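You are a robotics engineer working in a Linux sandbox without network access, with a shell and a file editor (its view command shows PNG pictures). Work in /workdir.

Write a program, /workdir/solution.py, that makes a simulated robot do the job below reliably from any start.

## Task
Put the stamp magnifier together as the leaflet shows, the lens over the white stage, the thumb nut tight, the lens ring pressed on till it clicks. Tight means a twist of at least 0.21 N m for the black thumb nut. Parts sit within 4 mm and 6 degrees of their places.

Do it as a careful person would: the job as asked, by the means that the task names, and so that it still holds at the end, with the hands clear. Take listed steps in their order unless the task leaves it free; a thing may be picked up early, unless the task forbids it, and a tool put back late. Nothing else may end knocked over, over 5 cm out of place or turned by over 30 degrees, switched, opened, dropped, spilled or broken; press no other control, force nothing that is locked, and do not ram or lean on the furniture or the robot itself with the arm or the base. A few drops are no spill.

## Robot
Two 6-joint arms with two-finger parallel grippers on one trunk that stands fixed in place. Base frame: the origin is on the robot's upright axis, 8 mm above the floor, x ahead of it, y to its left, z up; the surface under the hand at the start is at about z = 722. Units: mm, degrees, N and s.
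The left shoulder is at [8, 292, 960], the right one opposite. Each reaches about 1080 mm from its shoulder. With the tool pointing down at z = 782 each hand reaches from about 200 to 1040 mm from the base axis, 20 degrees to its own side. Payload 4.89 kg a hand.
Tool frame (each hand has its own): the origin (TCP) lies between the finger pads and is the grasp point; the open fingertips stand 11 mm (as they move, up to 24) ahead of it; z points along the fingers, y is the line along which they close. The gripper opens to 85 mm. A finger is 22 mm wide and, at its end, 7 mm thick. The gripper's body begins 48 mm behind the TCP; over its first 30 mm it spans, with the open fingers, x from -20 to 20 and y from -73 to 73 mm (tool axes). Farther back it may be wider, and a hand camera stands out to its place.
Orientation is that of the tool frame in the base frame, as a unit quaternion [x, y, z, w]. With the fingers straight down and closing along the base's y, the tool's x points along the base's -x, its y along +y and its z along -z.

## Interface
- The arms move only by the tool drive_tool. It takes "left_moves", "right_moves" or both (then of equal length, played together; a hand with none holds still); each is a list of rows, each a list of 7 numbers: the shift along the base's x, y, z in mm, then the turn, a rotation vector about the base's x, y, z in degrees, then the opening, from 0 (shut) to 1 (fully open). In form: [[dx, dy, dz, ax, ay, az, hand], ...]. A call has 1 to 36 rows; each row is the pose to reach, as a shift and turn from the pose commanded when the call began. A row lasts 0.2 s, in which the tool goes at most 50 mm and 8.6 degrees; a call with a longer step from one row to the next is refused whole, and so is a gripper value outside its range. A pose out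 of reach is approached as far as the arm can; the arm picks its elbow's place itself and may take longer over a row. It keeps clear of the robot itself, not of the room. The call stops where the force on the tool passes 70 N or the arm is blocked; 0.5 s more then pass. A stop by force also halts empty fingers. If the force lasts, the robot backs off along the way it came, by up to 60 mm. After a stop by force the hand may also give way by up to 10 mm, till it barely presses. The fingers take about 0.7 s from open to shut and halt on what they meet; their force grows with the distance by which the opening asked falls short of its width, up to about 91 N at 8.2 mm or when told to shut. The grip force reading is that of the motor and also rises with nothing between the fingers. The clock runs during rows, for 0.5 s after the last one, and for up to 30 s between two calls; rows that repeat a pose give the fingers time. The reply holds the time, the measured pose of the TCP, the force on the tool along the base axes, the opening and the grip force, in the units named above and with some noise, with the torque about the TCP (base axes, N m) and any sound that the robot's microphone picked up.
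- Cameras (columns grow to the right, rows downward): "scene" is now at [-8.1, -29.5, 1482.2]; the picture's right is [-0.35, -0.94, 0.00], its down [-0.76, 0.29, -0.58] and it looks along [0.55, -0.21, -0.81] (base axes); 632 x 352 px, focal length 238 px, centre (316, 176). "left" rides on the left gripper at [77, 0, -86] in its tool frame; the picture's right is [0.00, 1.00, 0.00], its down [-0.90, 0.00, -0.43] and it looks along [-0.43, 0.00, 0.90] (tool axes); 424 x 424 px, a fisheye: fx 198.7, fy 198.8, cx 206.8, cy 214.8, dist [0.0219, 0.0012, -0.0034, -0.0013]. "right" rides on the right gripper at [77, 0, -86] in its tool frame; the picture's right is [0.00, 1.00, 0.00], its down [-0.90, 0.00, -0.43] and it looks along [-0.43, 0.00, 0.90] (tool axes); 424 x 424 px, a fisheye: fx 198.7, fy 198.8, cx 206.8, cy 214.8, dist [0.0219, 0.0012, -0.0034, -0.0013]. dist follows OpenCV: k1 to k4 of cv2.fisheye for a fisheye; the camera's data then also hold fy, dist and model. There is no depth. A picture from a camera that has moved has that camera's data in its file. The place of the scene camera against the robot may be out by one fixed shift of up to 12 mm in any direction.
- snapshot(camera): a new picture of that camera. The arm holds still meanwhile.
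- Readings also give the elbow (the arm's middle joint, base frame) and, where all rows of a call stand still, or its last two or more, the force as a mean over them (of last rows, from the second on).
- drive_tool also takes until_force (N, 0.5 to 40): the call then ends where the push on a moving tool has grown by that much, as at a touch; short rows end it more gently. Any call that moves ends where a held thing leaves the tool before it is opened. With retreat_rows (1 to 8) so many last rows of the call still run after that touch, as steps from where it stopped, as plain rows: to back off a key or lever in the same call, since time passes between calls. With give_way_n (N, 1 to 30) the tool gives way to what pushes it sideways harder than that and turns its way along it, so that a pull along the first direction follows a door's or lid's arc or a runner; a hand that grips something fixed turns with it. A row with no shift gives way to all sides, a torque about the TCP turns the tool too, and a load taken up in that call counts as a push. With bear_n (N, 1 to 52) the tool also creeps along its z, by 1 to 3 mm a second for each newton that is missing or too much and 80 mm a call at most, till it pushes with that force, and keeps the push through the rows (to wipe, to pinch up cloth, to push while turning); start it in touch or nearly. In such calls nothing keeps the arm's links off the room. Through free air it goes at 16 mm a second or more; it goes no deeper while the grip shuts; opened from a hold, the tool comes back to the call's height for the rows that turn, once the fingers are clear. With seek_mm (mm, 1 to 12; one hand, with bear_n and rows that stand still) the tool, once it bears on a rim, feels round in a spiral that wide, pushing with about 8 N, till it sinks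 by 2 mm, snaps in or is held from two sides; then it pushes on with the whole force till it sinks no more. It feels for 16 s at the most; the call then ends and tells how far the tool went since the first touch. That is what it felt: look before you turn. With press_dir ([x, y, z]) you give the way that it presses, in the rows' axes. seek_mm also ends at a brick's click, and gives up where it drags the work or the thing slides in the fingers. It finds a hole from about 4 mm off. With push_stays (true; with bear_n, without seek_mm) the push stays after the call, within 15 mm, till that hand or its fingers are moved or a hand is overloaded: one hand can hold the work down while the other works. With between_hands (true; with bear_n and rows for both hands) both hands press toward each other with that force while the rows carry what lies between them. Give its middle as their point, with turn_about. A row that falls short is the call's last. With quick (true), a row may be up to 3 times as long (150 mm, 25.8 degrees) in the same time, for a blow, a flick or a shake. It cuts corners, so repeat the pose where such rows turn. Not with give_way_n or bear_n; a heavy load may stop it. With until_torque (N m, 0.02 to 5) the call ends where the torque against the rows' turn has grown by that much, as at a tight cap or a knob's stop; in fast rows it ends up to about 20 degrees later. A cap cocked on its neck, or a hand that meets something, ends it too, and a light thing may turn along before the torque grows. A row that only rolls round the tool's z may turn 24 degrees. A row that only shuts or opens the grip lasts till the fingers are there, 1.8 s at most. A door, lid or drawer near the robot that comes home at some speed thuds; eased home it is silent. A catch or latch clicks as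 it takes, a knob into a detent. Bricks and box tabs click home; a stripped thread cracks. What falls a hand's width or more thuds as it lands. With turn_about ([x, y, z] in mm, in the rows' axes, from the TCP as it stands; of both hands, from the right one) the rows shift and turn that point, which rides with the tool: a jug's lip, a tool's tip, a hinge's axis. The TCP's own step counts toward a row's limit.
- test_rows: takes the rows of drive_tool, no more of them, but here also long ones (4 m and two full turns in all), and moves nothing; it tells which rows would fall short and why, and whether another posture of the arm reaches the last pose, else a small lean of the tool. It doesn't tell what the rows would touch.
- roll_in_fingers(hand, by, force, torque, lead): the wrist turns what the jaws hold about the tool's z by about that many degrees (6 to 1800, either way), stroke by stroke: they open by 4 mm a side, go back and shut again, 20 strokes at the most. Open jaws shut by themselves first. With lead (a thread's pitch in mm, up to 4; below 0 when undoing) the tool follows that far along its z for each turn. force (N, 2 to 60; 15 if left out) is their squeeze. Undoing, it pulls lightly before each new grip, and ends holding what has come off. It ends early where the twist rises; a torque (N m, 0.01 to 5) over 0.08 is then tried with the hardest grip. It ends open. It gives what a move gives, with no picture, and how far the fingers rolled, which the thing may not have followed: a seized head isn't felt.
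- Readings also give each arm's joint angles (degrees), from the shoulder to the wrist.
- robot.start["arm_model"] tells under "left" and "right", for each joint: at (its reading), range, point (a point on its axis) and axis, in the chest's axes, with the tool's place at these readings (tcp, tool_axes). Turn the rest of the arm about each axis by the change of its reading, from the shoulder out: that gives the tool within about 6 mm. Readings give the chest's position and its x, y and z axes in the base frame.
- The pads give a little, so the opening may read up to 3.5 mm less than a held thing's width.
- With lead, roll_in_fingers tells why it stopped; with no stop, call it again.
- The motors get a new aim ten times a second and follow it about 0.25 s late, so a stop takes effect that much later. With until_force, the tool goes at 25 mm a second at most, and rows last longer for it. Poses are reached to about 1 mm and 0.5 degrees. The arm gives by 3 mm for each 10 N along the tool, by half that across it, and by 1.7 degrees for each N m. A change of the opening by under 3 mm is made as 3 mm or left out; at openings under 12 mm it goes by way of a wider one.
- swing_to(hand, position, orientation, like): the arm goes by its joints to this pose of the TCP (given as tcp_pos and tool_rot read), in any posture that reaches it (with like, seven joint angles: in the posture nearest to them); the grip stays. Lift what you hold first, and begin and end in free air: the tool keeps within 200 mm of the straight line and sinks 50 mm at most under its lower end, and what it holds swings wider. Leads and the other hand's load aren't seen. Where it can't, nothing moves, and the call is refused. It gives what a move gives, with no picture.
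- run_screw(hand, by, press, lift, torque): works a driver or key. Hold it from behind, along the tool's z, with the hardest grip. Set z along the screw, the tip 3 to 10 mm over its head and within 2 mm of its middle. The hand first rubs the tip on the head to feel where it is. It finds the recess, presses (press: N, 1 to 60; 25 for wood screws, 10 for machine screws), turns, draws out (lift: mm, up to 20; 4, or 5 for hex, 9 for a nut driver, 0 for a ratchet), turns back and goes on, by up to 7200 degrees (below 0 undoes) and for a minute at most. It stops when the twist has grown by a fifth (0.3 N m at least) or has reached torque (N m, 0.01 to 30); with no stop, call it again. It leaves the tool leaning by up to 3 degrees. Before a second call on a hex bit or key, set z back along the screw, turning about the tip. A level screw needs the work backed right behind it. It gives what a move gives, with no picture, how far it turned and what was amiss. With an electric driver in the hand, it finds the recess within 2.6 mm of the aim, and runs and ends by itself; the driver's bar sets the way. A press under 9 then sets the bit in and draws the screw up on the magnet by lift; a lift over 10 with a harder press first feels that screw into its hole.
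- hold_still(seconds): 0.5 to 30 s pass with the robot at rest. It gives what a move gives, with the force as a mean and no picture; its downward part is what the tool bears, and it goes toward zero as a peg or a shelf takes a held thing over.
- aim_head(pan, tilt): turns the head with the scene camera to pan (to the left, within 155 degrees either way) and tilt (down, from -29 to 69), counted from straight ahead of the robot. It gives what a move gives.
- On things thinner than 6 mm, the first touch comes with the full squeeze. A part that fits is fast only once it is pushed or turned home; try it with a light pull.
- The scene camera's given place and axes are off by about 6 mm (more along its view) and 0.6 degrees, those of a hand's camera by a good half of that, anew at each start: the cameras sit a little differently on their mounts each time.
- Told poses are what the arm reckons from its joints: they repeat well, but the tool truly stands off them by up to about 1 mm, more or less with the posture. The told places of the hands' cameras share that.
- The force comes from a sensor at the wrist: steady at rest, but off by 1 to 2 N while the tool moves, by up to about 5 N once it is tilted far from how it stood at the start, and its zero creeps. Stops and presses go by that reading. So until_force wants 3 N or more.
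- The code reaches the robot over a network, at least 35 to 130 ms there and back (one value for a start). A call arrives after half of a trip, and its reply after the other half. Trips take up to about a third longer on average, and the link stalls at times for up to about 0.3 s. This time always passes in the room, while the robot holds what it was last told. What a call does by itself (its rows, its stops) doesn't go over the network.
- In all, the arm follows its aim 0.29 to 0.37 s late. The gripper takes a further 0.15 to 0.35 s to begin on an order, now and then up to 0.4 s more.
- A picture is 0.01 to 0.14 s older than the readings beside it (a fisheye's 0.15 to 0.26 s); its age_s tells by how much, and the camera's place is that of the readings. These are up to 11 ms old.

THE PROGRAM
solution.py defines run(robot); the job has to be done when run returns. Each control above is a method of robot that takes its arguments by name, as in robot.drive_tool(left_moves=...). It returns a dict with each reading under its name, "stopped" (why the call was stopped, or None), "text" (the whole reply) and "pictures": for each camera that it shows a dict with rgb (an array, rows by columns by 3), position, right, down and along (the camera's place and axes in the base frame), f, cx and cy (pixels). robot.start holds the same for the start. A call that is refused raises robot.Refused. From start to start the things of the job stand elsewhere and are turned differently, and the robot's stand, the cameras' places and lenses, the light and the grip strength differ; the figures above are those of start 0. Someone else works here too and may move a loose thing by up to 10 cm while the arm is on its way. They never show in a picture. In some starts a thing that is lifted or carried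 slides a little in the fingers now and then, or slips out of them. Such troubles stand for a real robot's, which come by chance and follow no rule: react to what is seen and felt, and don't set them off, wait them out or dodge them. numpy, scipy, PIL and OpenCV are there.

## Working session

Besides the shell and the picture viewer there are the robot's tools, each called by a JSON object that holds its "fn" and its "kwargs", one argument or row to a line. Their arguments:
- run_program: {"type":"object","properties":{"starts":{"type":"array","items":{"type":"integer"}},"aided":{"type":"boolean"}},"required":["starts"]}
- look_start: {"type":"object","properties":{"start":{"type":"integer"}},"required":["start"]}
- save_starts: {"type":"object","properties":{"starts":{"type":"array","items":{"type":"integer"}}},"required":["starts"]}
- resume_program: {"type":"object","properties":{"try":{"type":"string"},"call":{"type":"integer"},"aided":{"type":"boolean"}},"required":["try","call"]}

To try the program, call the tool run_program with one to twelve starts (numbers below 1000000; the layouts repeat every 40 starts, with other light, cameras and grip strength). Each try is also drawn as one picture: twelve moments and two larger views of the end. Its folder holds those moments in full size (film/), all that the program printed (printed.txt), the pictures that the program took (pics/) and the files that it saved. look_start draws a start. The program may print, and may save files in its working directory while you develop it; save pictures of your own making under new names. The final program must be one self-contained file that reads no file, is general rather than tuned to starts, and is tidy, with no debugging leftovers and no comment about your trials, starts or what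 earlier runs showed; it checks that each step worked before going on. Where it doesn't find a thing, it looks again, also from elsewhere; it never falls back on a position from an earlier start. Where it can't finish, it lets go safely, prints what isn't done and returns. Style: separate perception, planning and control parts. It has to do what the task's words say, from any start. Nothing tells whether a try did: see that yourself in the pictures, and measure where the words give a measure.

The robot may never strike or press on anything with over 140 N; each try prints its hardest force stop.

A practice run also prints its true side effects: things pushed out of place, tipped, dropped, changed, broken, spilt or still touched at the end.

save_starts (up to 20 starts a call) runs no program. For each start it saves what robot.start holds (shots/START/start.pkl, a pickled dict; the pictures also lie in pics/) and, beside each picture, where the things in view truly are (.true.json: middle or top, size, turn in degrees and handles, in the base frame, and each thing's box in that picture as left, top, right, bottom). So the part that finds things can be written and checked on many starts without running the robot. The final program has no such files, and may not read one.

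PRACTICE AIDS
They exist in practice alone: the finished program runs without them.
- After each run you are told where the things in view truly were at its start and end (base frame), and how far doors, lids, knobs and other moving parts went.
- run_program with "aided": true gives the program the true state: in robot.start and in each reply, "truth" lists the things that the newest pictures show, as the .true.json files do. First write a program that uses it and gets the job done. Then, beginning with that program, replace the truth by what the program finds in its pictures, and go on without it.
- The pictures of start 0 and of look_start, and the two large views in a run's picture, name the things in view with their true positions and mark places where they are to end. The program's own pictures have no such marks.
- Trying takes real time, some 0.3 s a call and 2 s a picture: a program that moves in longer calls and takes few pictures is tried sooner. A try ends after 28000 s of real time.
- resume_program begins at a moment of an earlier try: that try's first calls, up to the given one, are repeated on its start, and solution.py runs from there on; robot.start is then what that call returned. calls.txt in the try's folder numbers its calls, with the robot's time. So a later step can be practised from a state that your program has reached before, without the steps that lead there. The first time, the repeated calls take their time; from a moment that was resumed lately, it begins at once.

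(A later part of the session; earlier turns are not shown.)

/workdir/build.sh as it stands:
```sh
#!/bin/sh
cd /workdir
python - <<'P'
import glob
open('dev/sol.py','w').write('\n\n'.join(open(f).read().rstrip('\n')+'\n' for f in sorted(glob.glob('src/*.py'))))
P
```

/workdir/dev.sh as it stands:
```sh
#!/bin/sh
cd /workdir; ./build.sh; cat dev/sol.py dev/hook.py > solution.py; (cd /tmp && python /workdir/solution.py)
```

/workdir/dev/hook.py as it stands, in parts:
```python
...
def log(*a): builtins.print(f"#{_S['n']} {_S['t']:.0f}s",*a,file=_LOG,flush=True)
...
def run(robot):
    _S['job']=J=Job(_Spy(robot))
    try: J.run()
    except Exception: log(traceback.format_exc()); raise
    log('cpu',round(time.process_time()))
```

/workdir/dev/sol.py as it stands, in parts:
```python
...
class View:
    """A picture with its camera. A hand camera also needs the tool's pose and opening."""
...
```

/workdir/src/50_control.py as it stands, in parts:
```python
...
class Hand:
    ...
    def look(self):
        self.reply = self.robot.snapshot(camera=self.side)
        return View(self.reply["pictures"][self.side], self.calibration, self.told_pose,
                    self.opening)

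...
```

```bash
cd /workdir && cat src/30_perception.py src/35_parts.py
```

```text
# ==================================================================================================
# Perception
# ==================================================================================================

OPPONENT = np.float32([[0.3, 0.55, 0.15], [1, -1, 0], [0.35, 0.35, -0.7]])
FISHEYE_RADIUS = 220    # pixels of the image circle that are of use
USUAL_SCALE = 0.96


@dataclass
class Calibration:
    """What one arm has measured: where the bench stands, and how its camera really sits."""
    bench: np.ndarray   # the bench frame in the robot's base frame
    mount: np.ndarray   # the true camera frame in the told one


class View:
    """A picture with its camera. A hand camera also needs the tool's pose and opening."""

    def __init__(self, picture, calibration, tool=None, opening=FULL_OPENING):
        self.picture, self.calibration = picture, calibration
        axes = np.array([picture[name] for name in ("right", "down", "along")]).T
        self.told = shift(*picture["position"])
        self.told[:3, :3] = Rotation.from_matrix(axes).as_matrix()
        self.rgb = np.float32(picture["rgb"])
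        self.clear = np.ones(self.rgb.shape[:2], np.uint8)
        if tool is not None:
            self.mask_hand(inverse(self.told @ calibration.mount) @ tool, opening)
        colour = self.rgb @ OPPONENT.T
        colour = np.dstack([cv2.GaussianBlur(colour[..., 0], (0, 0), 0.6),
                            cv2.GaussianBlur(colour[..., 1:], (0, 0), 1.0)])
        level = cv2.GaussianBlur(colour[..., 0], (0, 0), 6)[..., None] + 25
        self.slope_x = cv2.Sobel(colour, -1, 1, 0) / (8 * level)
        self.slope_y = cv2.Sobel(colour, -1, 0, 1) / (8 * level)
        xx, yy = (self.slope_x ** 2).sum(-1), (self.slope_y ** 2).sum(-1)
        xy = (self.slope_x * self.slope_y).sum(-1)
        self.grain = float(5 * np.median((xx + yy)[self.clear > 0]) + 0.015 ** 2)
        # Per pixel: the doubled direction of the edge through it, and how sure that edge is.
        self.edge_map = np.dstack([xx - yy, 2 * xy, xx + yy]) / (xx + yy + self.grain)[..., None]

    def mask_hand(self, tool_in_camera, opening):
        self.clear[:] = 0
        centre = round(self.picture["cx"]), round(self.picture["cy"])
        cv2.circle(self.clear, centre, FISHEYE_RADIUS, 1, -1)
        for box in finger_boxes(opening):
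            outline = cv2.convexHull(np.int32(self.pixels(carry(tool_in_camera, box.skin(12)))))
            cv2.fillConvexPoly(self.clear, outline, 0)
        self.clear = cv2.erode(self.clear, np.ones((5, 5), np.uint8), borderValue=0)

    @property
    def pose(self):
        return inverse(self.calibration.bench) @ self.told @ self.calibration.mount

    def tones(self):
        """Per pixel: brightness, redness and yellowness, as logarithms against the board's felt."""
        pixels = self.project(Kit(USUAL_SCALE).board.skin(20) * [0.9, 0.9, 0])
        felt = sample(self.rgb, pixels)[self.shows(pixels)]
        felt = np.median(felt if len(felt) > 20 else self.rgb[self.clear > 0], 0)
        red, green, blue = cv2.split(np.log((cv2.GaussianBlur(self.rgb, (0, 0), 0.6) + 4)
                                            / (felt + 4)))
        return np.dstack([green, red - green, green - blue])

    def blackness(self):
        return ramp(self.tones[..., 0] + 2.5 * abs(self.tones[..., 1]), -0.35, -0.8)

    def pixels(self, points):
        """Where points of the camera's frame show in the picture."""
        lens = self.picture
        if lens.get("model") == "fisheye":
            radial = length(points[..., :2]) + 1e-9
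            angle = np.arctan2(radial, points[..., 2])
            gain = angle * np.polyval([*lens["dist"][::-1], 1], angle ** 2) / radial
        else:
            gain = 1 / np.maximum(points[..., 2], 1)
        focal = np.array([lens["f"], lens.get("fy", lens["f"])])
        return points[..., :2] * gain[..., None] * focal + [lens["cx"], lens["cy"]]

    def project(self, points):
        return self.pixels(carry(inverse(self.pose), points))

    def shows(self, pixels):
        return sample(self.clear, pixels, cv2.INTER_NEAREST) > 0

    def trace(self, shape, in_camera):
        """A shape's edges for a stack of poses: points, pixels, normals, weights (0 if hidden)."""
        eyes = inverse(in_camera)[:, :3, 3]
        points, tangents = shape.edges(eyes)
        pixels = self.pixels(carry(in_camera, points))
        along = self.pixels(carry(in_camera, points + 0.1 * tangents)) - pixels
        side_on = length(np.cross(tangents, unit(eyes[:, None] - points))) > 0.25
        in_sight = side_on & self.shows(pixels) & ~shape.hides(points, eyes)
        return (points, pixels, unit(along)[..., ::-1] * [-1, 1],
                in_sight * shape.prominence(points, tangents, eyes))

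    def match(self, pixels, normals, reach):
        """For each model point, the way along its normal to the best edge, and its quality."""
        steps = np.arange(-reach - 0.5, reach + 0.51, 0.25)
        line = pixels[:, None] + steps[:, None] * normals[:, None]
        slope_x = sample(self.slope_x, line, cv2.INTER_CUBIC)
        slope_y = sample(self.slope_y, line, cv2.INTER_CUBIC)
        across = slope_x * normals[:, 0, None, None] + slope_y * normals[:, 1, None, None]
        across = cv2.GaussianBlur((across ** 2).sum(-1), (5, 1), 1.2)
        total = cv2.GaussianBlur((slope_x ** 2 + slope_y ** 2).sum(-1), (5, 1), 1.2)[:, 1:-1]
        before, here, after, steps = across[:, :-2], across[:, 1:-1], across[:, 2:], steps[1:-1]
        quality = np.clip((4 * here - 3 * total) / (total + self.grain), 0, 1)
        quality *= (here > before) & (here >= after)
        choice = np.argmax(quality * here ** 0.25 * np.exp(-(steps / reach) ** 2), 1)
        best = np.arange(len(choice)), choice
        fine = (before - after)[best] / (2 * (before - 2 * here + after)[best] - 1e-12)
        return steps[choice] + 0.25 * np.clip(fine, -1, 1), quality[best]


def sample(image, pixels, method=cv2.INTER_LINEAR):
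    """The image's values at an array of pixels."""
    rows = np.float32(pixels).reshape(-1, pixels.shape[-2], 2)
    return cv2.remap(image, rows, None, method).reshape(pixels.shape[:-1] + image.shape[2:])


def fit_edges(shape, views, in_camera, spread, reaches, occluders=()):
    """Adjust some values, 0 at first, until a shape's edges lie on those of the pictures.

    in_camera(view, values) is the shape's pose in a camera's frame, spread tells how far each value
    is expected to be off, and each reach (in pixels) makes one round of matching. Returns the
    values and, for each view, the number of edge points in sight and how many of them were met.
    """
    spread = np.array(spread, float)
    values = np.zeros(len(spread))
    sighted, met = np.zeros((2, len(views)))
    for reach in reaches:
        rows = []
        for index, view in enumerate(views):
            pose = in_camera(view, values)
            points, pixels, normals, counts = (item[0] for item in view.trace(shape, pose[None]))
            in_sight = counts > 0
            for other, other_pose in occluders:
                camera = inverse(other_pose) @ view.pose
                in_sight &= ~other.hides(carry(camera @ pose, points), camera[:3, 3])
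            if not in_sight.any():
                continue
            points, pixels, normals = points[in_sight], pixels[in_sight], normals[in_sight]
            nudged = np.array([in_camera(view, values + step) for step in np.diag(spread) * 1e-3])
            effect = ((view.pixels(carry(nudged, points)) - pixels) * normals).sum(-1).T / 1e-3
            rows.append((effect, *view.match(pixels, normals, reach), counts[in_sight],
                         np.full(len(points), index)))
        if not rows:
            break
        effect, gap, quality, counts, owner = (np.concatenate(column) for column in zip(*rows))
        quality = quality * counts
        step = np.zeros(len(spread))
        for _ in range(5):
            weight = 2 * quality / (1 + ((gap - effect @ step) / (0.3 * reach)) ** 2)
            step = np.linalg.solve(effect.T @ (effect * weight[:, None]) + np.eye(len(spread)),
                                   effect.T @ (weight * gap) - values / spread)
        values = values + step * spread
        sighted = np.bincount(owner, counts, len(views))
        met = np.bincount(owner, quality * np.exp(-0.5 * (gap - effect @ step) ** 2), len(views))
    return values, sighted, met


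# ---- The bench -----------------------------------------------------------------------------------

def spot_bench(views, height):
    """Look for a green plate on a pale board on brown wood, at about this height.

    Returns the bench frame in the robot's base frame, good to a centimetre or two.
    """
    kit, cell = Kit(USUAL_SCALE), 5.0
    floor = grid(np.arange(150, 1250, cell), np.arange(-850, 850, cell), [height])[:, :, 0]
    maps = []
    for view in views:
        pixels = view.pixels(carry(inverse(view.told), floor))
        colour, seen = np.log(sample(view.rgb, pixels) + 8), np.float32(view.shows(pixels))
        maps.append(np.dstack([colour[..., 0] - colour[..., 1], colour[..., 1], seen])
                    * seen[..., None])
    offsets = grid(*[np.arange(-72, 73) * cell] * 2, [0])[:, :, 0]
    best = -np.inf, None
    for yaw in range(-30, 31, 3):
        local = carry(turn(z=-yaw), offsets)[..., :2]
        plate, board = (np.maximum(box.low[:2] - local, local - box.high[:2]).max(-1)
                        for box in (kit.plate, kit.board))
        zones = (plate < 0, (plate > 0) & (plate < 22), (board < 0) & (board > -22),
                 (board > 0) & (board < 22))
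        score = 0
        for layers in maps:
            sums = [cv2.filter2D(layers, -1, np.float32(zone / zone.sum()),
                                 borderType=cv2.BORDER_CONSTANT) for zone in zones]
            green, near, rim, wood = (item[..., :2] / (item[..., 2:] + 1e-3) for item in sums)
            contrasts = np.dstack([near - green, (wood - rim) * [1, -1]])
            seen = np.min([item[..., 2] for item in sums], 0).clip(0)
            score = score + seen * contrasts.clip(0).prod(-1) ** 0.25
        if score.max() > best[0]:
            best = score.max(), shift(*floor.reshape(-1, 3)[score.argmax()]) @ turn(z=yaw)
    return best[1]


def calibrate(calibration, views, scale, reaches, place, mount=(1e-3, 1e-3), size=1e-6):
    """Fit the board and the base to one hand's views, and update its calibration.

    place (sideways, height, yaw), mount (shift, turn) and size tell how far these may be off.
    Returns the kit's scale and the share of the edges that was met.
    """
    def bench(values):
        return calibration.bench @ shift(*values[:3]) @ turn(z=values[3])

    def camera(values):
        return calibration.mount @ shift(*values[4:7]) @ turn(*values[7:10])

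    def in_camera(view, values):
        stretch = np.diag([1 + values[10]] * 3 + [1])
        return inverse(view.told @ camera(values)) @ bench(values) @ stretch

    spread = [place[0], *place, *np.repeat(mount, 3), size]
    values, sighted, met = fit_edges(Kit(scale).landmarks, views, in_camera, spread, reaches)
    calibration.bench, calibration.mount = bench(values), camera(values)
    return scale * (1 + values[10]), met.sum() / max(sighted.sum(), 1)
# ---- The parts -----------------------------------------------------------------------------------

WORK_AREA = Box(-260, 215, -460, 460, 0, 1)
LEANS = (12, 25, 40, 55, 72, 90)
FLAT = 5.0              # a part that leans less than this lies on a face or on its side
SURE, LIKELY = 0.48, 0.25       # scores of a sighting


@dataclass
class Sighting:
    """A part's pose, and how well the pictures bear it out (0 to 1)."""
    part: Part
    pose: np.ndarray
    score: float

    @property
    def centre(self):
        return self.part.centre(self.pose)

    def distance(self, points):
        return self.part.hull.distance(carry(inverse(self.pose), np.atleast_2d(points)))

    def overlaps(self, other):
        return min(self.distance(other.centre)[0], other.distance(self.centre)[0],
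                   self.distance(carry(other.pose, other.part.skin)).min() + 5) < 0


def best_of(sightings):
    return max(sightings, key=lambda sighting: sighting.score, default=None)


def attitudes(part, upright):
    """A stack of the turns in which a part may lie."""
    if not part.round:
        return np.array([turn(z=yaw) @ turn(y=roll) for roll in ([0] if upright else [0, 180])
                         for yaw in range(0, 360, 6)])
    tilts = [0] if upright else [0, *LEANS]
    if not (upright or part.reversible):
        tilts += [180 - tilt for tilt in tilts[:-1]]
    step = 12 if part.height > 2 * part.radius else 20
    return np.array([turn(z=yaw) @ turn(y=tilt) for tilt in tilts for yaw in
                     np.linspace(0, 360, 1 + int(360 * np.sin(np.radians(tilt)) / step), False)])


def lies_flat(pose):
    return abs((tilt_of(pose) + 45) % 90 - 45) < FLAT


def levelled(kit, sighting):
    """The sighting set exactly upright on its ground, if it nearly is."""
    part, pose, centre = sighting.part, sighting.pose, sighting.centre
    if tilt_of(pose) < (FLAT if part.round else 2.5):
        centre[2] = kit.ground(centre) + part.height / 2
        if abs(centre[2] - sighting.centre[2]) < 2.5:
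            pose = turn_onto(pose[:3, 2], UP) @ pose
            pose = shift(*centre - part.centre(pose)) @ pose
    return Sighting(part, pose, sighting.score)


def finish_match(part, pose, view):
    """How well the colours at a pose suit the part's finish, from 0 to 1."""
    eye = (inverse(pose) @ view.pose)[:3, 3]

    def values(image, points):
        pixels = view.project(carry(pose, points))
        shown = view.shows(pixels) & ~part.hull.hides(points, eye)
        return sample(image, pixels)[shown if shown.any() else ~shown]

    brightness, redness, yellowness = np.median(values(view.tones, part.skin), 0)
    if part.finish == "brass":
        return ramp(yellowness, 0.05, 0.2)
    grey = ramp(max(abs(redness), yellowness), 0.45, 0.22)
    from_above = eye[2] > part.height / 2
    face = grid([-1, 0, 1], [-1, 0, 1], [0]).reshape(-1, 3) * part.radius / 3
    face = np.median(values(view.tones, face + part.height * from_above * UP)[:, 0])
    black = values(view.blackness, part.skin).mean()
    if part.finish == "steel":
        return grey * ramp(brightness, -1.3, -0.7)
    if part.finish == "glass":
        return grey * ramp(black, 0.1, 0.4) * (1 - 0.7 * ramp(face, -0.1, 0.2))
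    if part.finish == "enamel":
        return grey * ramp(black, 0.1, 0.3) * ramp(face, *((-0.4, 0) if from_above else (-0.4, -1)))
    points, tangents = part.edges(eye[None])
    outward = part.outward(points, tangents, eye[None])
    spill = values(view.blackness, (points + 3 * outward)[length(outward) > 0]).mean()
    return grey * ramp(black, 0.3, 0.8) * (1 - 0.6 * spill)


def plausibility(kit, part, pose):
    """Less than 1 for a pose that cuts into the bench, or that leans with nothing to lean on."""
    skin = carry(pose, part.skin)
    gaps = kit.bench.distance(skin)
    propped = gaps[skin[:, 2] > skin[:, 2].min() + 4].min() < 2.5
    return (0.5 + 0.5 * ramp(gaps.min(), -6, -2)) * (1 if lies_flat(pose) else 0.95 if propped else 0.75)


def refine(kit, part, pose, views, spread, occluders=(), reaches=(3, 2, 1.5)):
    """Fit a part that is roughly known; spread is its doubt in shift and turn, six values."""
    pivot = shift(*part.centre(pose))
    local = inverse(pivot) @ pose

    def moved(values):
        return pivot @ shift(*values[:3]) @ turn(*values[3:]) @ local

    cameras = {view: inverse(view.pose) for view in views}
    values, sighted, met = fit_edges(part, views, lambda view, v: cameras[view] @ moved(v), spread,
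                                     reaches, [(kit.bench, np.eye(4)), *occluders])
    return Sighting(part, moved(values), met.sum() / (sighted.sum() + 5))


def scan(kit, part, turns, place, radius, views):
    """For each turn, the resting pose near a place that the pictures agree with most, and how."""
    offsets = grid(*[np.arange(-radius, radius + 0.1, 1.5)] * 2, [0]).reshape(-1, 3)
    places = offsets[length(offsets) <= radius] + [place[0], place[1], 0]
    turns = turns @ shift(*-part.middle)
    skin = carry(turns, part.skin)
    drop = skin[..., 2].min(1)
    foot = (skin[..., 2] < drop[:, None] + 0.3)[..., None]
    contact = (skin * foot).sum(1) / foot.sum(1)
    centres = places + (kit.ground(places + contact[:, None]) - drop[:, None])[..., None] * UP
    poses = turns.copy()
    poses[:, :3, 3] += centres.mean(1)
    votes, totals = np.zeros(centres.shape[:2]), np.full(len(turns), 5.0)
    for view in views:
        in_camera = inverse(view.pose) @ poses
        points, pixels, normals, weights = view.trace(part, in_camera)
        x, y = np.moveaxis(normals, -1, 0)
        cues = [(view.edge_map, pixels, weights[..., None] * np.dstack([x * x - y * y, 2 * x * y, 0 * x]))]
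        if part.finish == "black":
            eyes = inverse(in_camera)[:, :3, 3]
            outward = part.outward(*part.edges(eyes), eyes)
            cues += [(view.blackness[..., None], view.pixels(carry(in_camera, points - 2 * side * outward)),
                      side * length(outward)[..., None] * (weights > 0)[..., None]) for side in (-1, 1)]
        moves = np.float32(view.project(centres) - view.project(centres.mean(1, keepdims=True)))
        for (image, spots, factors), index in itertools.product(cues, range(len(turns))):
            used = factors[index].any(1)
            if used.any():
                found = sample(image, np.float32(spots[index, used]) + moves[index, :, None])
                votes[index] += np.tensordot(found, np.float32(factors[index, used]))
        totals += weights.sum(1)
    best = votes.argmax(1)
    poses = np.array([shift(*centres[index, best[index]]) for index in range(len(turns))]) @ turns
    return poses, votes.max(1) / totals


def best_views(views, place, count=3):
    """The views that show a place best: from near and from above."""
    around = place + grid([-12, 12], [-12, 12], [5]).reshape(-1, 3)

    def worth(view):
        sight = view.pose[:3, 3] - place
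        return view.shows(view.project(around)).mean() * sight[2] / length(sight) ** 2

    views = sorted(views, key=worth, reverse=True)[:count]
    return [view for view in views if worth(view) > 0.2 * worth(views[0])]


def examine(kit, part, place, radius, views, upright=False, tries=3):
    """The pose near a place in which a part fits the views best."""
    poses, votes = scan(kit, part, attitudes(part, upright), place, radius, views)
    order = np.argsort(-votes)
    flats = {round(poses[index, 2, 2]): index for index in order[::-1]
             if lies_flat(poses[index]) and votes[index] > 0.6 * votes.max()}
    sightings = []
    for index in {*order[:tries], *flats.values()}:
        lean = 0.3 if lies_flat(poses[index]) else 8
        found = refine(kit, part, poses[index], views, [3, 3, 0.3, lean, lean, 8])
        found.score *= (plausibility(kit, part, found.pose)
                        * np.mean([finish_match(part, found.pose, view) for view in views]))
        sightings.append(found)
    return best_of(sightings)


def find_spots(kit, views):
    """Places that are black or where edges of many directions gather, the likeliest first."""
    floor = grid(*[np.arange(low, high, 2) for low, high in zip(WORK_AREA.low, WORK_AREA.high)])
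    floor = floor[:, :, 0] + (kit.ground(floor[:, :, 0])[..., None] + 10) * UP

    def gather(image, cells):
        disc = cv2.getStructuringElement(cv2.MORPH_ELLIPSE, (cells, cells))
        return cv2.filter2D(image, -1, np.float32(disc) / cells / 10)

    totals, weights = np.zeros((3, *floor.shape[:2])), 0.05
    for view in views:
        unknown = np.float32(view.clear)
        _, pixels, _, counts = view.trace(kit.bench, inverse(view.pose)[None])
        for x, y in np.rint(pixels[counts > 0]).astype(int):
            cv2.circle(unknown, (x, y), 3, 0, -1)
        strong = view.edge_map * (view.edge_map[..., 2] ** 3 * unknown)[..., None]
        pixels = view.project(floor)
        shown = view.shows(pixels)
        edges = sample(cv2.GaussianBlur(strong, (0, 0), 1), pixels)
        cues = [mean[..., 2] - length(mean[..., :2])
                for mean in (gather(edges, 15), gather(edges, 31))]
        cues.append(0.4 * gather(sample(view.blackness, pixels) * shown, 11))
        weight = shown * unit(view.pose[:3, 3] - floor)[..., 2] ** 4
        totals, weights = totals + weight * cues, weights + weight
    peaks = []
    for cue in totals / weights:
        cue = cv2.GaussianBlur(cue, (0, 0), 2)
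        top = (cue == cv2.dilate(cue, np.ones((13, 13)))) & (cue > 0.04)
        peaks += zip(cue[top], floor[top])
    spots = []
    for _, place in sorted(peaks, key=lambda peak: -peak[0]):
        if all(length(place - spot) > 7 for spot in spots):
            spots.append(place)
    return spots


def detect(kit, parts, views, known=(), spot_limit=36):
    """Sightings of the parts, the best first; no two of them, nor a known one, share a place."""
    spots = [(spot, best_views(views, spot)) for spot in find_spots(kit, views)]
    spots = [(spot, seen_in) for spot, seen_in in spots if len(seen_in) > 1][:spot_limit]
    found, kept = [], []
    for upright in (True, False):
        sure = [sighting for sighting in kept if sighting.score > SURE]
        wanted = [part for part in parts if all(part is not other.part for other in sure)]
        for spot, seen_in in spots:
            if all(other.distance(spot) > 5 for other in (*sure, *known)):
                found += [examine(kit, part, spot, max(12, part.height / 3), seen_in, upright, 2)
                          for part in wanted]
        kept = []
        for sighting in sorted(found, key=lambda sighting: -sighting.score):
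            if sighting.score > LIKELY / 2 and not any(map(sighting.overlaps, (*kept, *known))):
                kept.append(sighting)
    return kept
```

```bash
cd /workdir && cat src/40_planning.py
```

```text
# ==================================================================================================
# Planning
# ==================================================================================================

SIDES = {"left": 1, "right": -1}
SHOULDER = np.array([60.0, 420.0, 960.0])       # the left arm's first axis, in the base frame
WRIST_BEHIND_TCP, WRIST_LINK, WRIST_OFFSET, WRIST_RADIUS = 242.0, 100.0, 134.0, 52.0
ARM_SPAN = 200.0, 802.0                         # from the shoulder to the wrist, with ease
TRUNK_FRONT = 255.0                             # the wrist stays ahead of this
CROSS_LIMIT = 140.0                             # how far a hand may go into the other's half
ROLL_LIMIT, TILT_LIMIT = 165.0, 58.0
STAND_OFF = 25.0                                # from a grasp back to where its approach begins


class Setback(Exception):
    """A step went wrong in such a way that it may be tried again."""


class Posture:
    """How an arm stands for a tool pose that is given in the robot's base frame."""

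    def __init__(self, side, tool):
        sign, approach = SIDES[side], tool[:3, 2]
        shoulder = SHOULDER * [1, sign, 1]
        wrist = tool[:3, 3] - WRIST_BEHIND_TCP * approach
        x, y, _ = wrist - shoulder
        heading = np.arctan2(y, x) + sign * np.arcsin(min(1, WRIST_OFFSET / np.hypot(x, y)))
        ahead = np.array([np.cos(heading), np.sin(heading), 0])
        across = np.cross(UP, ahead)
        link = unit(np.cross(approach, across))
        bend = wrist - WRIST_LINK * link
        forearm = bend + sign * WRIST_OFFSET * across
        self.heading = np.degrees(heading)
        self.roll = np.degrees(np.arctan2(np.cross(link, tool[:3, 0]) @ approach,
                                          -link @ tool[:3, 0]))
        self.joints = np.array([wrist, wrist - 15 * approach, (wrist + bend) / 2, bend,
                                (bend + forearm) / 2, forearm])
        self.reachable = (ARM_SPAN[0] < length(forearm - shoulder) < ARM_SPAN[1]
                          and self.joints[:, 0].min() > TRUNK_FRONT and abs(self.roll) < ROLL_LIMIT)


@functools.lru_cache(maxsize=None)
def hand_skin(opening):
    """Points on the fingers, the gripper's body and the camera, in the tool frame."""
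    x, _, z = CAMERA_ON_TOOL
    bulk = Tube(0, 45, -WRIST_BEHIND_TCP, -70), Box(35, x + 17, -18, 18, z - 20, z + 16)
    return np.vstack([box.skin(4 if box.high[2] > 5 else 9) for box in finger_boxes(opening)]
                     + [solid.skin(14) for solid in bulk])


def tool_pose(position, yaw=0.0):
    return shift(*position) @ turn(z=yaw) @ DOWN


def tool_tilt(tool):
    return angle_between(tool[:3, 2], -UP)


def shortfall(clearance, wanted):
    return max(0.0, wanted - clearance)


@dataclass
class Grasp:
    """How a hand takes a part."""
    side: str
    tool: np.ndarray    # the tool's pose when the fingers close
    held: np.ndarray    # the part's pose in the tool frame
    width: float        # of the part between the pads
    opening: float      # of the fingers on their way in
    cost: float = 0.0


class Planner:
    """Chooses poses and routes that the arms can reach and that keep clear of things."""

    # Things stand behind and beside the board, and a shelf hangs over its far edge.
    CLUTTER = Shape(Box(185, 900, -900, 900, -20, 25), Box(200, 900, -900, 900, -20, 115),
                    Box(230, 900, -900, 900, -20, 270), Box(175, 900, -900, 900, 510, 900),
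                    Box(-90, 900, 480, 900, -20, 170), Box(-90, 900, -900, -480, -20, 170))

    def __init__(self, kit, calibrations):
        self.kit, self.calibrations = kit, calibrations
        self.things = {}        # where each part is, as far as that is known

    @staticmethod
    def rest_pose(side):
        return tool_pose((-30, 400 * SIDES[side], 205))

    def posture(self, side, tool):
        return Posture(side, self.calibrations[side].bench @ tool)

    def reaches(self, side, tool, rise=0.0):
        """Whether an arm gets to a pose and so far over it, without crowding the other arm."""
        return (SIDES[side] * tool[1, 3] > -CROSS_LIMIT
                and all(self.posture(side, shift(z=z) @ tool).reachable for z in {0.0, rise}))

    def room(self, points, without=None):
        """The distance of each point to the table, the bench and the parts."""
        return np.min([points[:, 2] - self.kit.table_height, self.kit.bench.distance(points),
                       *[thing.distance(points) for part, thing in self.things.items()
                         if part is not without]], 0)

    def clearances(self, side, tool, opening, without=None):
        """How far the hand and the wrist are from known things, and how far from the clutter."""
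        skin = carry(tool, hand_skin(round(opening)))
        joints = carry(inverse(self.calibrations[side].bench), self.posture(side, tool).joints)
        points = np.vstack([skin, joints])
        radii = np.r_[np.zeros(len(skin)), np.full(len(joints), WRIST_RADIUS)]
        x, y, z = self.rest_pose(side)[:3, 3]
        other_hand = Tube(0, 120, z - 30, 900, x, -y).distance(points)
        return ((np.minimum(self.room(points, without), other_hand) - radii).min(),
                (self.CLUTTER.distance(points) - radii).min())

    def side_cost(self, side, place):
        """Each hand prefers its own half of the board."""
        return max(0.0, 20 - SIDES[side] * place[1]) / 30

    def glide(self, side, start, end, shares):
        """Poses between two tool poses; the wrist rolls the way that avoids its stop."""
        ends = []
        for tool in (start, end):
            lean = turn_onto(-UP, tool[:3, 2])
            posture = self.posture(side, tool)
            about = posture.heading + posture.roll
            yaw = about + wrap(rotation_vector(inverse(lean) @ tool @ DOWN)[2] - about)
            ends.append(np.r_[tool[:3, 3], rotation_vector(lean), yaw])
        blends = [ends[0] + share * (ends[1] - ends[0]) for share in shares]
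        return [shift(*b[:3]) @ turn(*b[3:6]) @ turn(z=b[6]) @ DOWN for b in blends]

    def route(self, side, start, goal, opening, part=None, held=None):
        """Waypoints to a goal: up as far as needed, across and down."""
        def clearance(tool):
            known, clutter = self.clearances(side, tool, opening, part)
            if part:
                known = min(known, self.room(carry(tool @ held, part.skin), part).min())
            return min(known, clutter + 15)

        wanted = min(15, clearance(start), clearance(goal)) - 1
        far = length((goal - start)[:2, 3]) > 70
        best = -np.inf, None
        for height in np.arange(105 if far else min(start[2, 3], goal[2, 3], 200), 211, 15):
            ends = [shift(z=max(0, height - tool[2, 3])) @ tool for tool in (start, goal)]
            least = min(map(clearance, self.glide(side, *ends, np.linspace(0, 1, 25))))
            if least > best[0] + 1:
                best = least, [*ends, goal]
            if least >= wanted:
                break
        return best[1]

    def viewpoints(self, place, height, tools, spread=90):
        """A hand and two poses from which its camera sees a place from different sides."""
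        plans = []
        for side, tool in tools.items():
            heading = self.posture(side, tool_pose(place)).heading
            options = {}
            for yaw in range(-135, 136, 45):
                for rise, lean in itertools.product(range(0, 121, 20), (0, 12, 24, 36)):
                    pose = (shift(*place) @ turn(z=heading) @ turn(y=-lean) @ turn(z=-heading)
                            @ tool_pose((0, 0, height + rise), yaw))
                    if self.reaches(side, pose, 30):
                        known, clutter = self.clearances(side, pose, FULL_OPENING)
                        if known > 14 and clutter > 0:
                            options[yaw] = pose, rise / 20 + lean / 12
                            break
            now = rotation_vector(tool @ DOWN)[2]
            for first, second in itertools.permutations(options, 2):
                if abs(first - second) == spread:
                    cost = (options[first][1] + options[second][1] + self.side_cost(side, place)
                            + abs(first - now) / 200 + abs(second) / 150)
                    plans.append((cost, side, [options[first][0], options[second][0]]))
        if not plans:
            raise Setback("no camera can be brought over that place")
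        return min(plans, key=lambda plan: plan[0])[1:]

    def fitting_pose(self, side, part, held, opening):
        """The tool pose that puts a held part in its place, or None if there is none."""
        options = []
        for yaw in range(0, 360, 15) if part.round else [0]:
            tool = part.home @ turn(z=yaw) @ inverse(held)
            if self.reaches(side, tool, part.entry + 25):
                skin = carry(tool, hand_skin(round(opening)))
                clearance = self.room(skin[skin[:, 2] > skin[:, 2].min() + 4], part).min()
                roll = abs(self.posture(side, tool).roll)
                aside = abs(rotation_vector(tool @ DOWN)[2] + 45)
                options.append((shortfall(clearance, 4) + aside / 300
                                + max(0, roll - (30 if part is self.kit.nut else 120)) / 30, tool))
        return min(options, key=lambda option: option[0])[1] if options else None

    def judge(self, side, sighting, tool, width):
        """A grasp with its cost, or None if the hand can't get there."""
        before = tool @ shift(z=-STAND_OFF)
        if not (self.reaches(side, tool, 40) and self.reaches(side, before)):
            return None
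        for spare in (16, 11, 6):
            opening = min(width + spare, FULL_OPENING)
            known, clutter = self.clearances(side, tool, opening, sighting.part)
            if known > 0.9 and clutter > -15:
                wider = self.clearances(side, shift(z=3) @ tool, opening, sighting.part)[0]
                if self.clearances(side, before, opening, sighting.part)[0] > 1:
                    cost = ((16 - spare) / 3 + shortfall(wider, 4) + shortfall(clutter, 15) / 4
                            + self.side_cost(side, tool[:3, 3]))
                    return Grasp(side, tool, inverse(tool) @ sighting.pose, width, opening, cost)
        return None

    def upright_grips(self, part):
        """The width and the tool poses, in the part's frame, with which it can be fitted."""
        if part.round:
            width, y, yaws = 2 * part.body.radius, 0, range(0, 360, 15)
        else:
            width, y, yaws = 2 * part.body.high[0], part.body.high[1] - 18, (-90, 90)
        return width, [tool_pose((0, y, part.cover + fingertip(width)), yaw) for yaw in yaws]

    def fitting_hands(self, part):
        width, grips = self.upright_grips(part)
        return [side for side in SIDES
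                if self.fitting_pose(side, part, inverse(grips[0]), width) is not None]

    def direct_grasp(self, sighting, tools):
        """The best grasp from which a part can go straight to its place, or None."""
        part, grasps = sighting.part, []
        if tilt_of(sighting.pose) > FLAT:
            return None
        width, grips = self.upright_grips(part)
        for side, grip in itertools.product(tools, grips):
            grasp = self.judge(side, sighting, sighting.pose @ grip, width)
            if grasp:
                grasp.cost += abs(self.posture(side, grasp.tool).roll
                                  - self.posture(side, tools[side]).roll) / 200
                grasps.append(grasp)
        return next((grasp for grasp in sorted(grasps, key=lambda grasp: grasp.cost) if
                     self.fitting_pose(grasp.side, part, grasp.held, width) is not None), None)

    def pinches(self, sighting):
        """Ways to pinch a part as it lies: the point between the pads, their line, the width."""
        part, pose, body = sighting.part, sighting.pose, sighting.part.body
        if not part.round:
            point = carry(pose, np.array([[0, body.high[1] - 18, body.high[2] / 2]]))[0]
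            return [(point, pose[:3, axis], (body.high - body.low)[axis]) for axis in (0, 2)]
        inset = min(14, (body.top - body.bottom) / 2)
        points = carry(pose, np.outer(np.unique(np.linspace(body.bottom + inset, body.top - inset, 4).round(1)), UP))
        axis = pose[:3, 2]
        if abs(axis[2]) > np.cos(np.radians(FLAT)):
            lines = [(pose @ turn(z=yaw))[:3, 0] for yaw in range(0, 180, 20)]
        else:
            lines = [turn(*axis * roll)[:3, :3] @ unit(np.cross(axis, UP)) for roll in (0, -25, 25)]
        pinches = [(point, line, 2 * body.radius) for point in points for line in lines]
        if abs(axis[2]) < 0.5:
            pinches.append((sighting.centre, axis, part.height))
        return pinches

    def landings(self, sighting, closing):
        """Attitudes in which a pinched part may be put down, with the cost of what is left then."""
        part, axis = sighting.part, sighting.pose[:3, 2]
        targets = [(0, UP), (0 if part.reversible else 70, -UP)]
        if part.round:
            level = unit(np.cross(closing, UP) if abs(closing @ axis) < 0.9 else axis * [1, 1, 0])
            targets += [(35, level), (35, -level)]
        return [(cost, turn_onto(axis, target)) for cost, target in targets]

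    def regrasps(self, sighting):
        """Grips of a part as it lies, each with the attitude that it can be put down in."""
        part, options = sighting.part, []
        skin = carry(sighting.pose, part.skin)
        # The pinched point may lie so far behind the fingertips, and so far off the pads' middle.
        depth, off = grid([2, 3, 4, 5, 7, 9, 12], np.arange(-8, 9)).reshape(-1, 2).T
        weakness = 24 / np.minimum(depth, PAD_HALF_WIDTH - abs(off))
        for (point, line, width), flip in itertools.product(self.pinches(sighting), (1, -1)):
            closing = flip * line
            approach = unit(closing * closing[2] - UP)
            frame = shift(*point)
            frame[:3, :3] = np.c_[np.cross(closing, approach), closing, approach]
            hand = hand_skin(round(width))
            tips = np.vstack([box.skin(8) for box in finger_boxes(width) if box.high[2] > 8])
            moves = np.c_[off, 0 * off, depth - fingertip(width)]
            landings = self.landings(sighting, closing)
            for tool in (frame @ turn(y=pitch) for pitch in range(-56, 57, 7)):
                blocked = self.kit.over_ground(carry(tool, tips + moves[:, None])).min(1) < 1.2
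                for left_to_do, righting in landings:
                    after = righting @ tool
                    tilts = tool_tilt(tool), tool_tilt(after)
                    overhang = carry(righting, skin)[:, 2].min() - carry(after, hand)[:, 2].min()
                    drop = np.maximum(0, 1 + overhang - moves @ after[2, :3])
                    costs = np.where(blocked | (drop > 4), np.inf, weakness + 2 * drop)
                    if max(tilts) < TILT_LIMIT and np.isfinite(costs.min()):
                        cost = left_to_do + costs.min() + sum(tilts) / 30 + 10 * abs(closing[2])
                        options.append((cost, tool @ shift(*moves[costs.argmin()]), width,
                                        righting @ sighting.pose))
        return sorted(options, key=lambda option: option[0])

    def free_places(self, near, without=None, needed=45):
        """Flat places with room round them, each with a cost, the best first."""
        places = grid(np.arange(-170, 121, 30), np.arange(-240, 241, 30), [0]).reshape(-1, 3)
        places[:, 2] = self.kit.ground(places)
        ring = Tube(0, needed, 0, 1).circle(needed, 0, 20)[:, :3]
        flat = np.all(self.kit.ground(places[:, None] + ring) == places[:, 2:], 1)
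        raised = places * [1, 1, 0] + 8 * UP
        room = np.min([solid.distance(raised) for solid in self.kit.bench.solids[1:]]
                      + [thing.distance(raised) for part, thing in self.things.items()
                         if part is not without], 0)
        costs = (length(places - near) / 150 + np.maximum(0, 90 - room) / 15
                 + 2.5 * (places[:, 2] < 0) + np.maximum(0, places[:, 0] - 40) / 40)
        return [(costs[index], places[index]) for index in np.argsort(costs)
                if flat[index] and room[index] > needed]

    def set_down(self, part, grasp, attitude, limit=np.inf):
        """The best tool pose for putting a held part down in this attitude, with its cost."""
        skin = carry(attitude, part.skin)
        centred = shift(*-skin[:, :2].mean(0), -skin[:, 2].min()) @ attitude
        upright = tilt_of(attitude) < FLAT or part.reversible and tilt_of(attitude) > 180 - FLAT
        hands = self.fitting_hands(part) if upright else [grasp.side]
        roll = self.posture(grasp.side, grasp.tool).roll
        best = min(limit, 20), None
        for place_cost, place in self.free_places(grasp.tool[:3, 3], part, 45 if part.round else 62):
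            if place_cost + 1 > best[0]:
                break
            if not any(self.reaches(side, tool_pose(place + [15, 0, 40]), 70) for side in hands):
                continue
            for yaw in range(0, 360, 30):
                pose = shift(*place) @ turn(z=yaw) @ centred
                tool = pose @ inverse(grasp.held)
                lowest = carry(tool, hand_skin(round(grasp.width)))[:, 2].min()
                poses = [shift(z=max(0, place[2] + 1 - lowest)) @ tool]
                if abs(pose[2, 2]) < 0.5:       # it will be taken again from the side of its top
                    bearing = np.degrees(np.arctan2(pose[1, 2], pose[0, 2]))
                    poses.append(shift(*place) @ turn(z=bearing) @ turn(y=52) @ tool_pose((-12, 0, 28)))
                if not all(self.reaches(grasp.side, each, 40) for each in poses):
                    continue
                cost = place_cost + abs(self.posture(grasp.side, tool).roll - roll) / 120
                for each in poses if cost < best[0] else []:
                    known, clutter = self.clearances(grasp.side, shift(z=10) @ each, grasp.width + 16, part)
                    touching = self.clearances(grasp.side, each, grasp.width + 16, part)[0] < 0
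                    cost += shortfall(known, 10) + shortfall(clutter, 20) / 2 + (np.inf if touching else 0)
                if cost < best[0]:
                    best = cost, poses[0]
        return best

    def restaging(self, sighting):
        """A grasp and a tool pose for putting a part down where it can be taken better."""
        best = np.inf, None, None
        for cost, tool, width, attitude in self.regrasps(sighting):
            if cost + 2.5 > best[0]:
                break
            if sighting.distance(carry(tool, hand_skin(round(width + 6)))).min() < 1:
                continue
            for grasp in filter(None, (self.judge(side, sighting, tool, width) for side in SIDES)):
                limit = best[0] - cost - grasp.cost
                extra, landing = self.set_down(sighting.part, grasp, attitude, limit - 0.5)
                if landing is not None:
                    best = cost + grasp.cost + extra, grasp, landing
        if best[1] is None:
            raise Setback(f"no grasp reaches the {sighting.part.name} where it lies")
        best[1].cost = best[0]
        return best[1:]
```

```bash
cd /workdir && python - <<'P'
s=open('src/50_control.py').read()
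s=s.replace('''        self.reply = self.robot.snapshot(camera=self.side)
        return View(self.reply["pictures"][self.side], self.calibration, self.told_pose,
                    self.opening)''','''        picture = self.robot.snapshot(camera=self.side)["pictures"][self.side]
        return View(picture, self.calibration, self.told_pose, self.opening)''')
open('src/50_control.py','w').write(s)
s=open('dev/hook.py').read()
s=s.replace("log(traceback.format_exc()); raise","log(traceback.format_exc())")
open('dev/hook.py','w').write(s)
P
./dev.sh
```

```text
(no output)
```

{"fn": "run_program", "kwargs": {
  "starts": [2],
  "aided": true
}}

```text
start 2: the program ran to its end; ended at 700 s after 316 calls; force stops 0; side effects: none; picture: runs/013_start2/film.png
truly, at the start (base frame, mm): stage disc middle [821.0, 137.0, 753.0], turned -177.0 degrees; height sleeve middle [620.0, 199.0, 775.0], turned -25.0 degrees; lens arm middle [772.0, -1.0, 756.0], turned -124.0 degrees; steel collar middle [609.0, -226.0, 750.0], turned 165.0 degrees; magnifier lens middle [724.0, -292.0, 753.0], turned -170.0 degrees; black thumb nut middle [579.0, -327.0, 753.0], turned -141.0 degrees; lens ring middle [759.0, -161.0, 754.0], turned 90.0 degrees; postage printer print key middle [873.0, -483.0, 862.0], slid to -0.0 (shut 0.0, open 3.0); postage printer middle [885.0, -486.0, 794.0], turned -100.0 degrees; picture postcard middle [1053.0, -383.0, 1041.0], turned -100.0 degrees; library seal press lever middle [754.0, 492.0, 865.0], turned to -0.0 degrees (shut 0.0, open 26.0); numbering press knob middle [574.0, -644.0, 807.0], turned to -0.0 degrees (shut 0.0, open 18.0); picture postcard middle [1037.0, -472.0, 1176.0], turned -100.0 degrees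; magnifier base middle [646.0, -72.0, 800.0], turned -100.0 degrees; picture postcard middle [1066.0, -304.0, 1176.0], turned -100.0 degrees; magnifier board middle [689.0, -80.0, 746.0], turned -100.0 degrees
truly, at the end (base frame, mm): stage disc middle [651.0, -41.0, 767.0], turned 137.0 degrees; height sleeve middle [639.0, -112.0, 789.0], turned -71.0 degrees; lens arm middle [646.0, -70.0, 828.0], turned -101.0 degrees; steel collar middle [638.0, -111.0, 835.0], turned 119.0 degrees; magnifier lens middle [651.0, -41.0, 838.0], turned 114.0 degrees; black thumb nut middle [639.0, -111.0, 847.0], turned -125.0 degrees; lens ring middle [652.0, -41.0, 839.0], turned 16.0 degrees; library seal press lever middle [754.0, 492.0, 865.0], turned to -0.0 degrees (shut 0.0, open 26.0); numbering press knob middle [574.0, -644.0, 807.0], turned to -0.0 degrees (shut 0.0, open 18.0); library seal press seal die middle [781.0, 488.0, 791.0], slid to -0.0 (shut 0.0, open 16.0); library seal press middle [781.0, 488.0, 782.0], turned -100.0 degrees; numbering press middle [578.0, -644.0, 775.0], turned -100.0 degrees; postage printer print key middle [873.0, -483.0, 862.0], slid to -0.0 (shut 0.0, open 3.0); sleeve heat sealer bar middle [1020.0, 212.0, 828.0], turned to -0.0 degrees (shut 0.0, open 24.0); postage printer middle [885.0, -486.0, 794.0], turned -100.0 degrees; sleeve heat sealer middle [1009.0, 213.0, 770.0], turned -100.0 degrees
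truly, parts that move: postage printer print key slides from 0 (shut) to 3 (open) mm: -0 at the start, -0 to -0 on the way, -0 at the end; library seal press lever turns from 0 (shut) to 26 (open) degrees: -0 at the start, -0 to -0 on the way, -0 at the end; numbering press knob turns from 0 (shut) to 18 (open) degrees: -0 at the start, -0 to -0 on the way, -0 at the end; desk right top drawer slides from 0 (shut) to 360 (open) mm: 0 at the start, 0 to 0 on the way, 0 at the end; library seal press seal die slides from 0 (shut) to 16 (open) mm: -0 at the start, -0 to -0 on the way, -0 at the end; sleeve heat sealer bar turns from 0 (shut) to 24 (open) degrees: -0 at the start, -0 to -0 on the way, -0 at the end; coin counting bank zero key slides from 0 (shut) to 3 (open) mm: -0 at the start, -0 to -0 on the way, -0 at the end; hole punch lever turns from 0 (shut) to 20 (open) degrees: -0 at the start, -0 to -0 on the way, -0 at the end
Setback: the black thumb nut is nowhere to be seen
Setback: the black thumb nut is nowhere to be seen
Setback: the black thumb nut is nowhere to be seen
The magnifier is assembled: the nut is tight and the ring has clicked.
```

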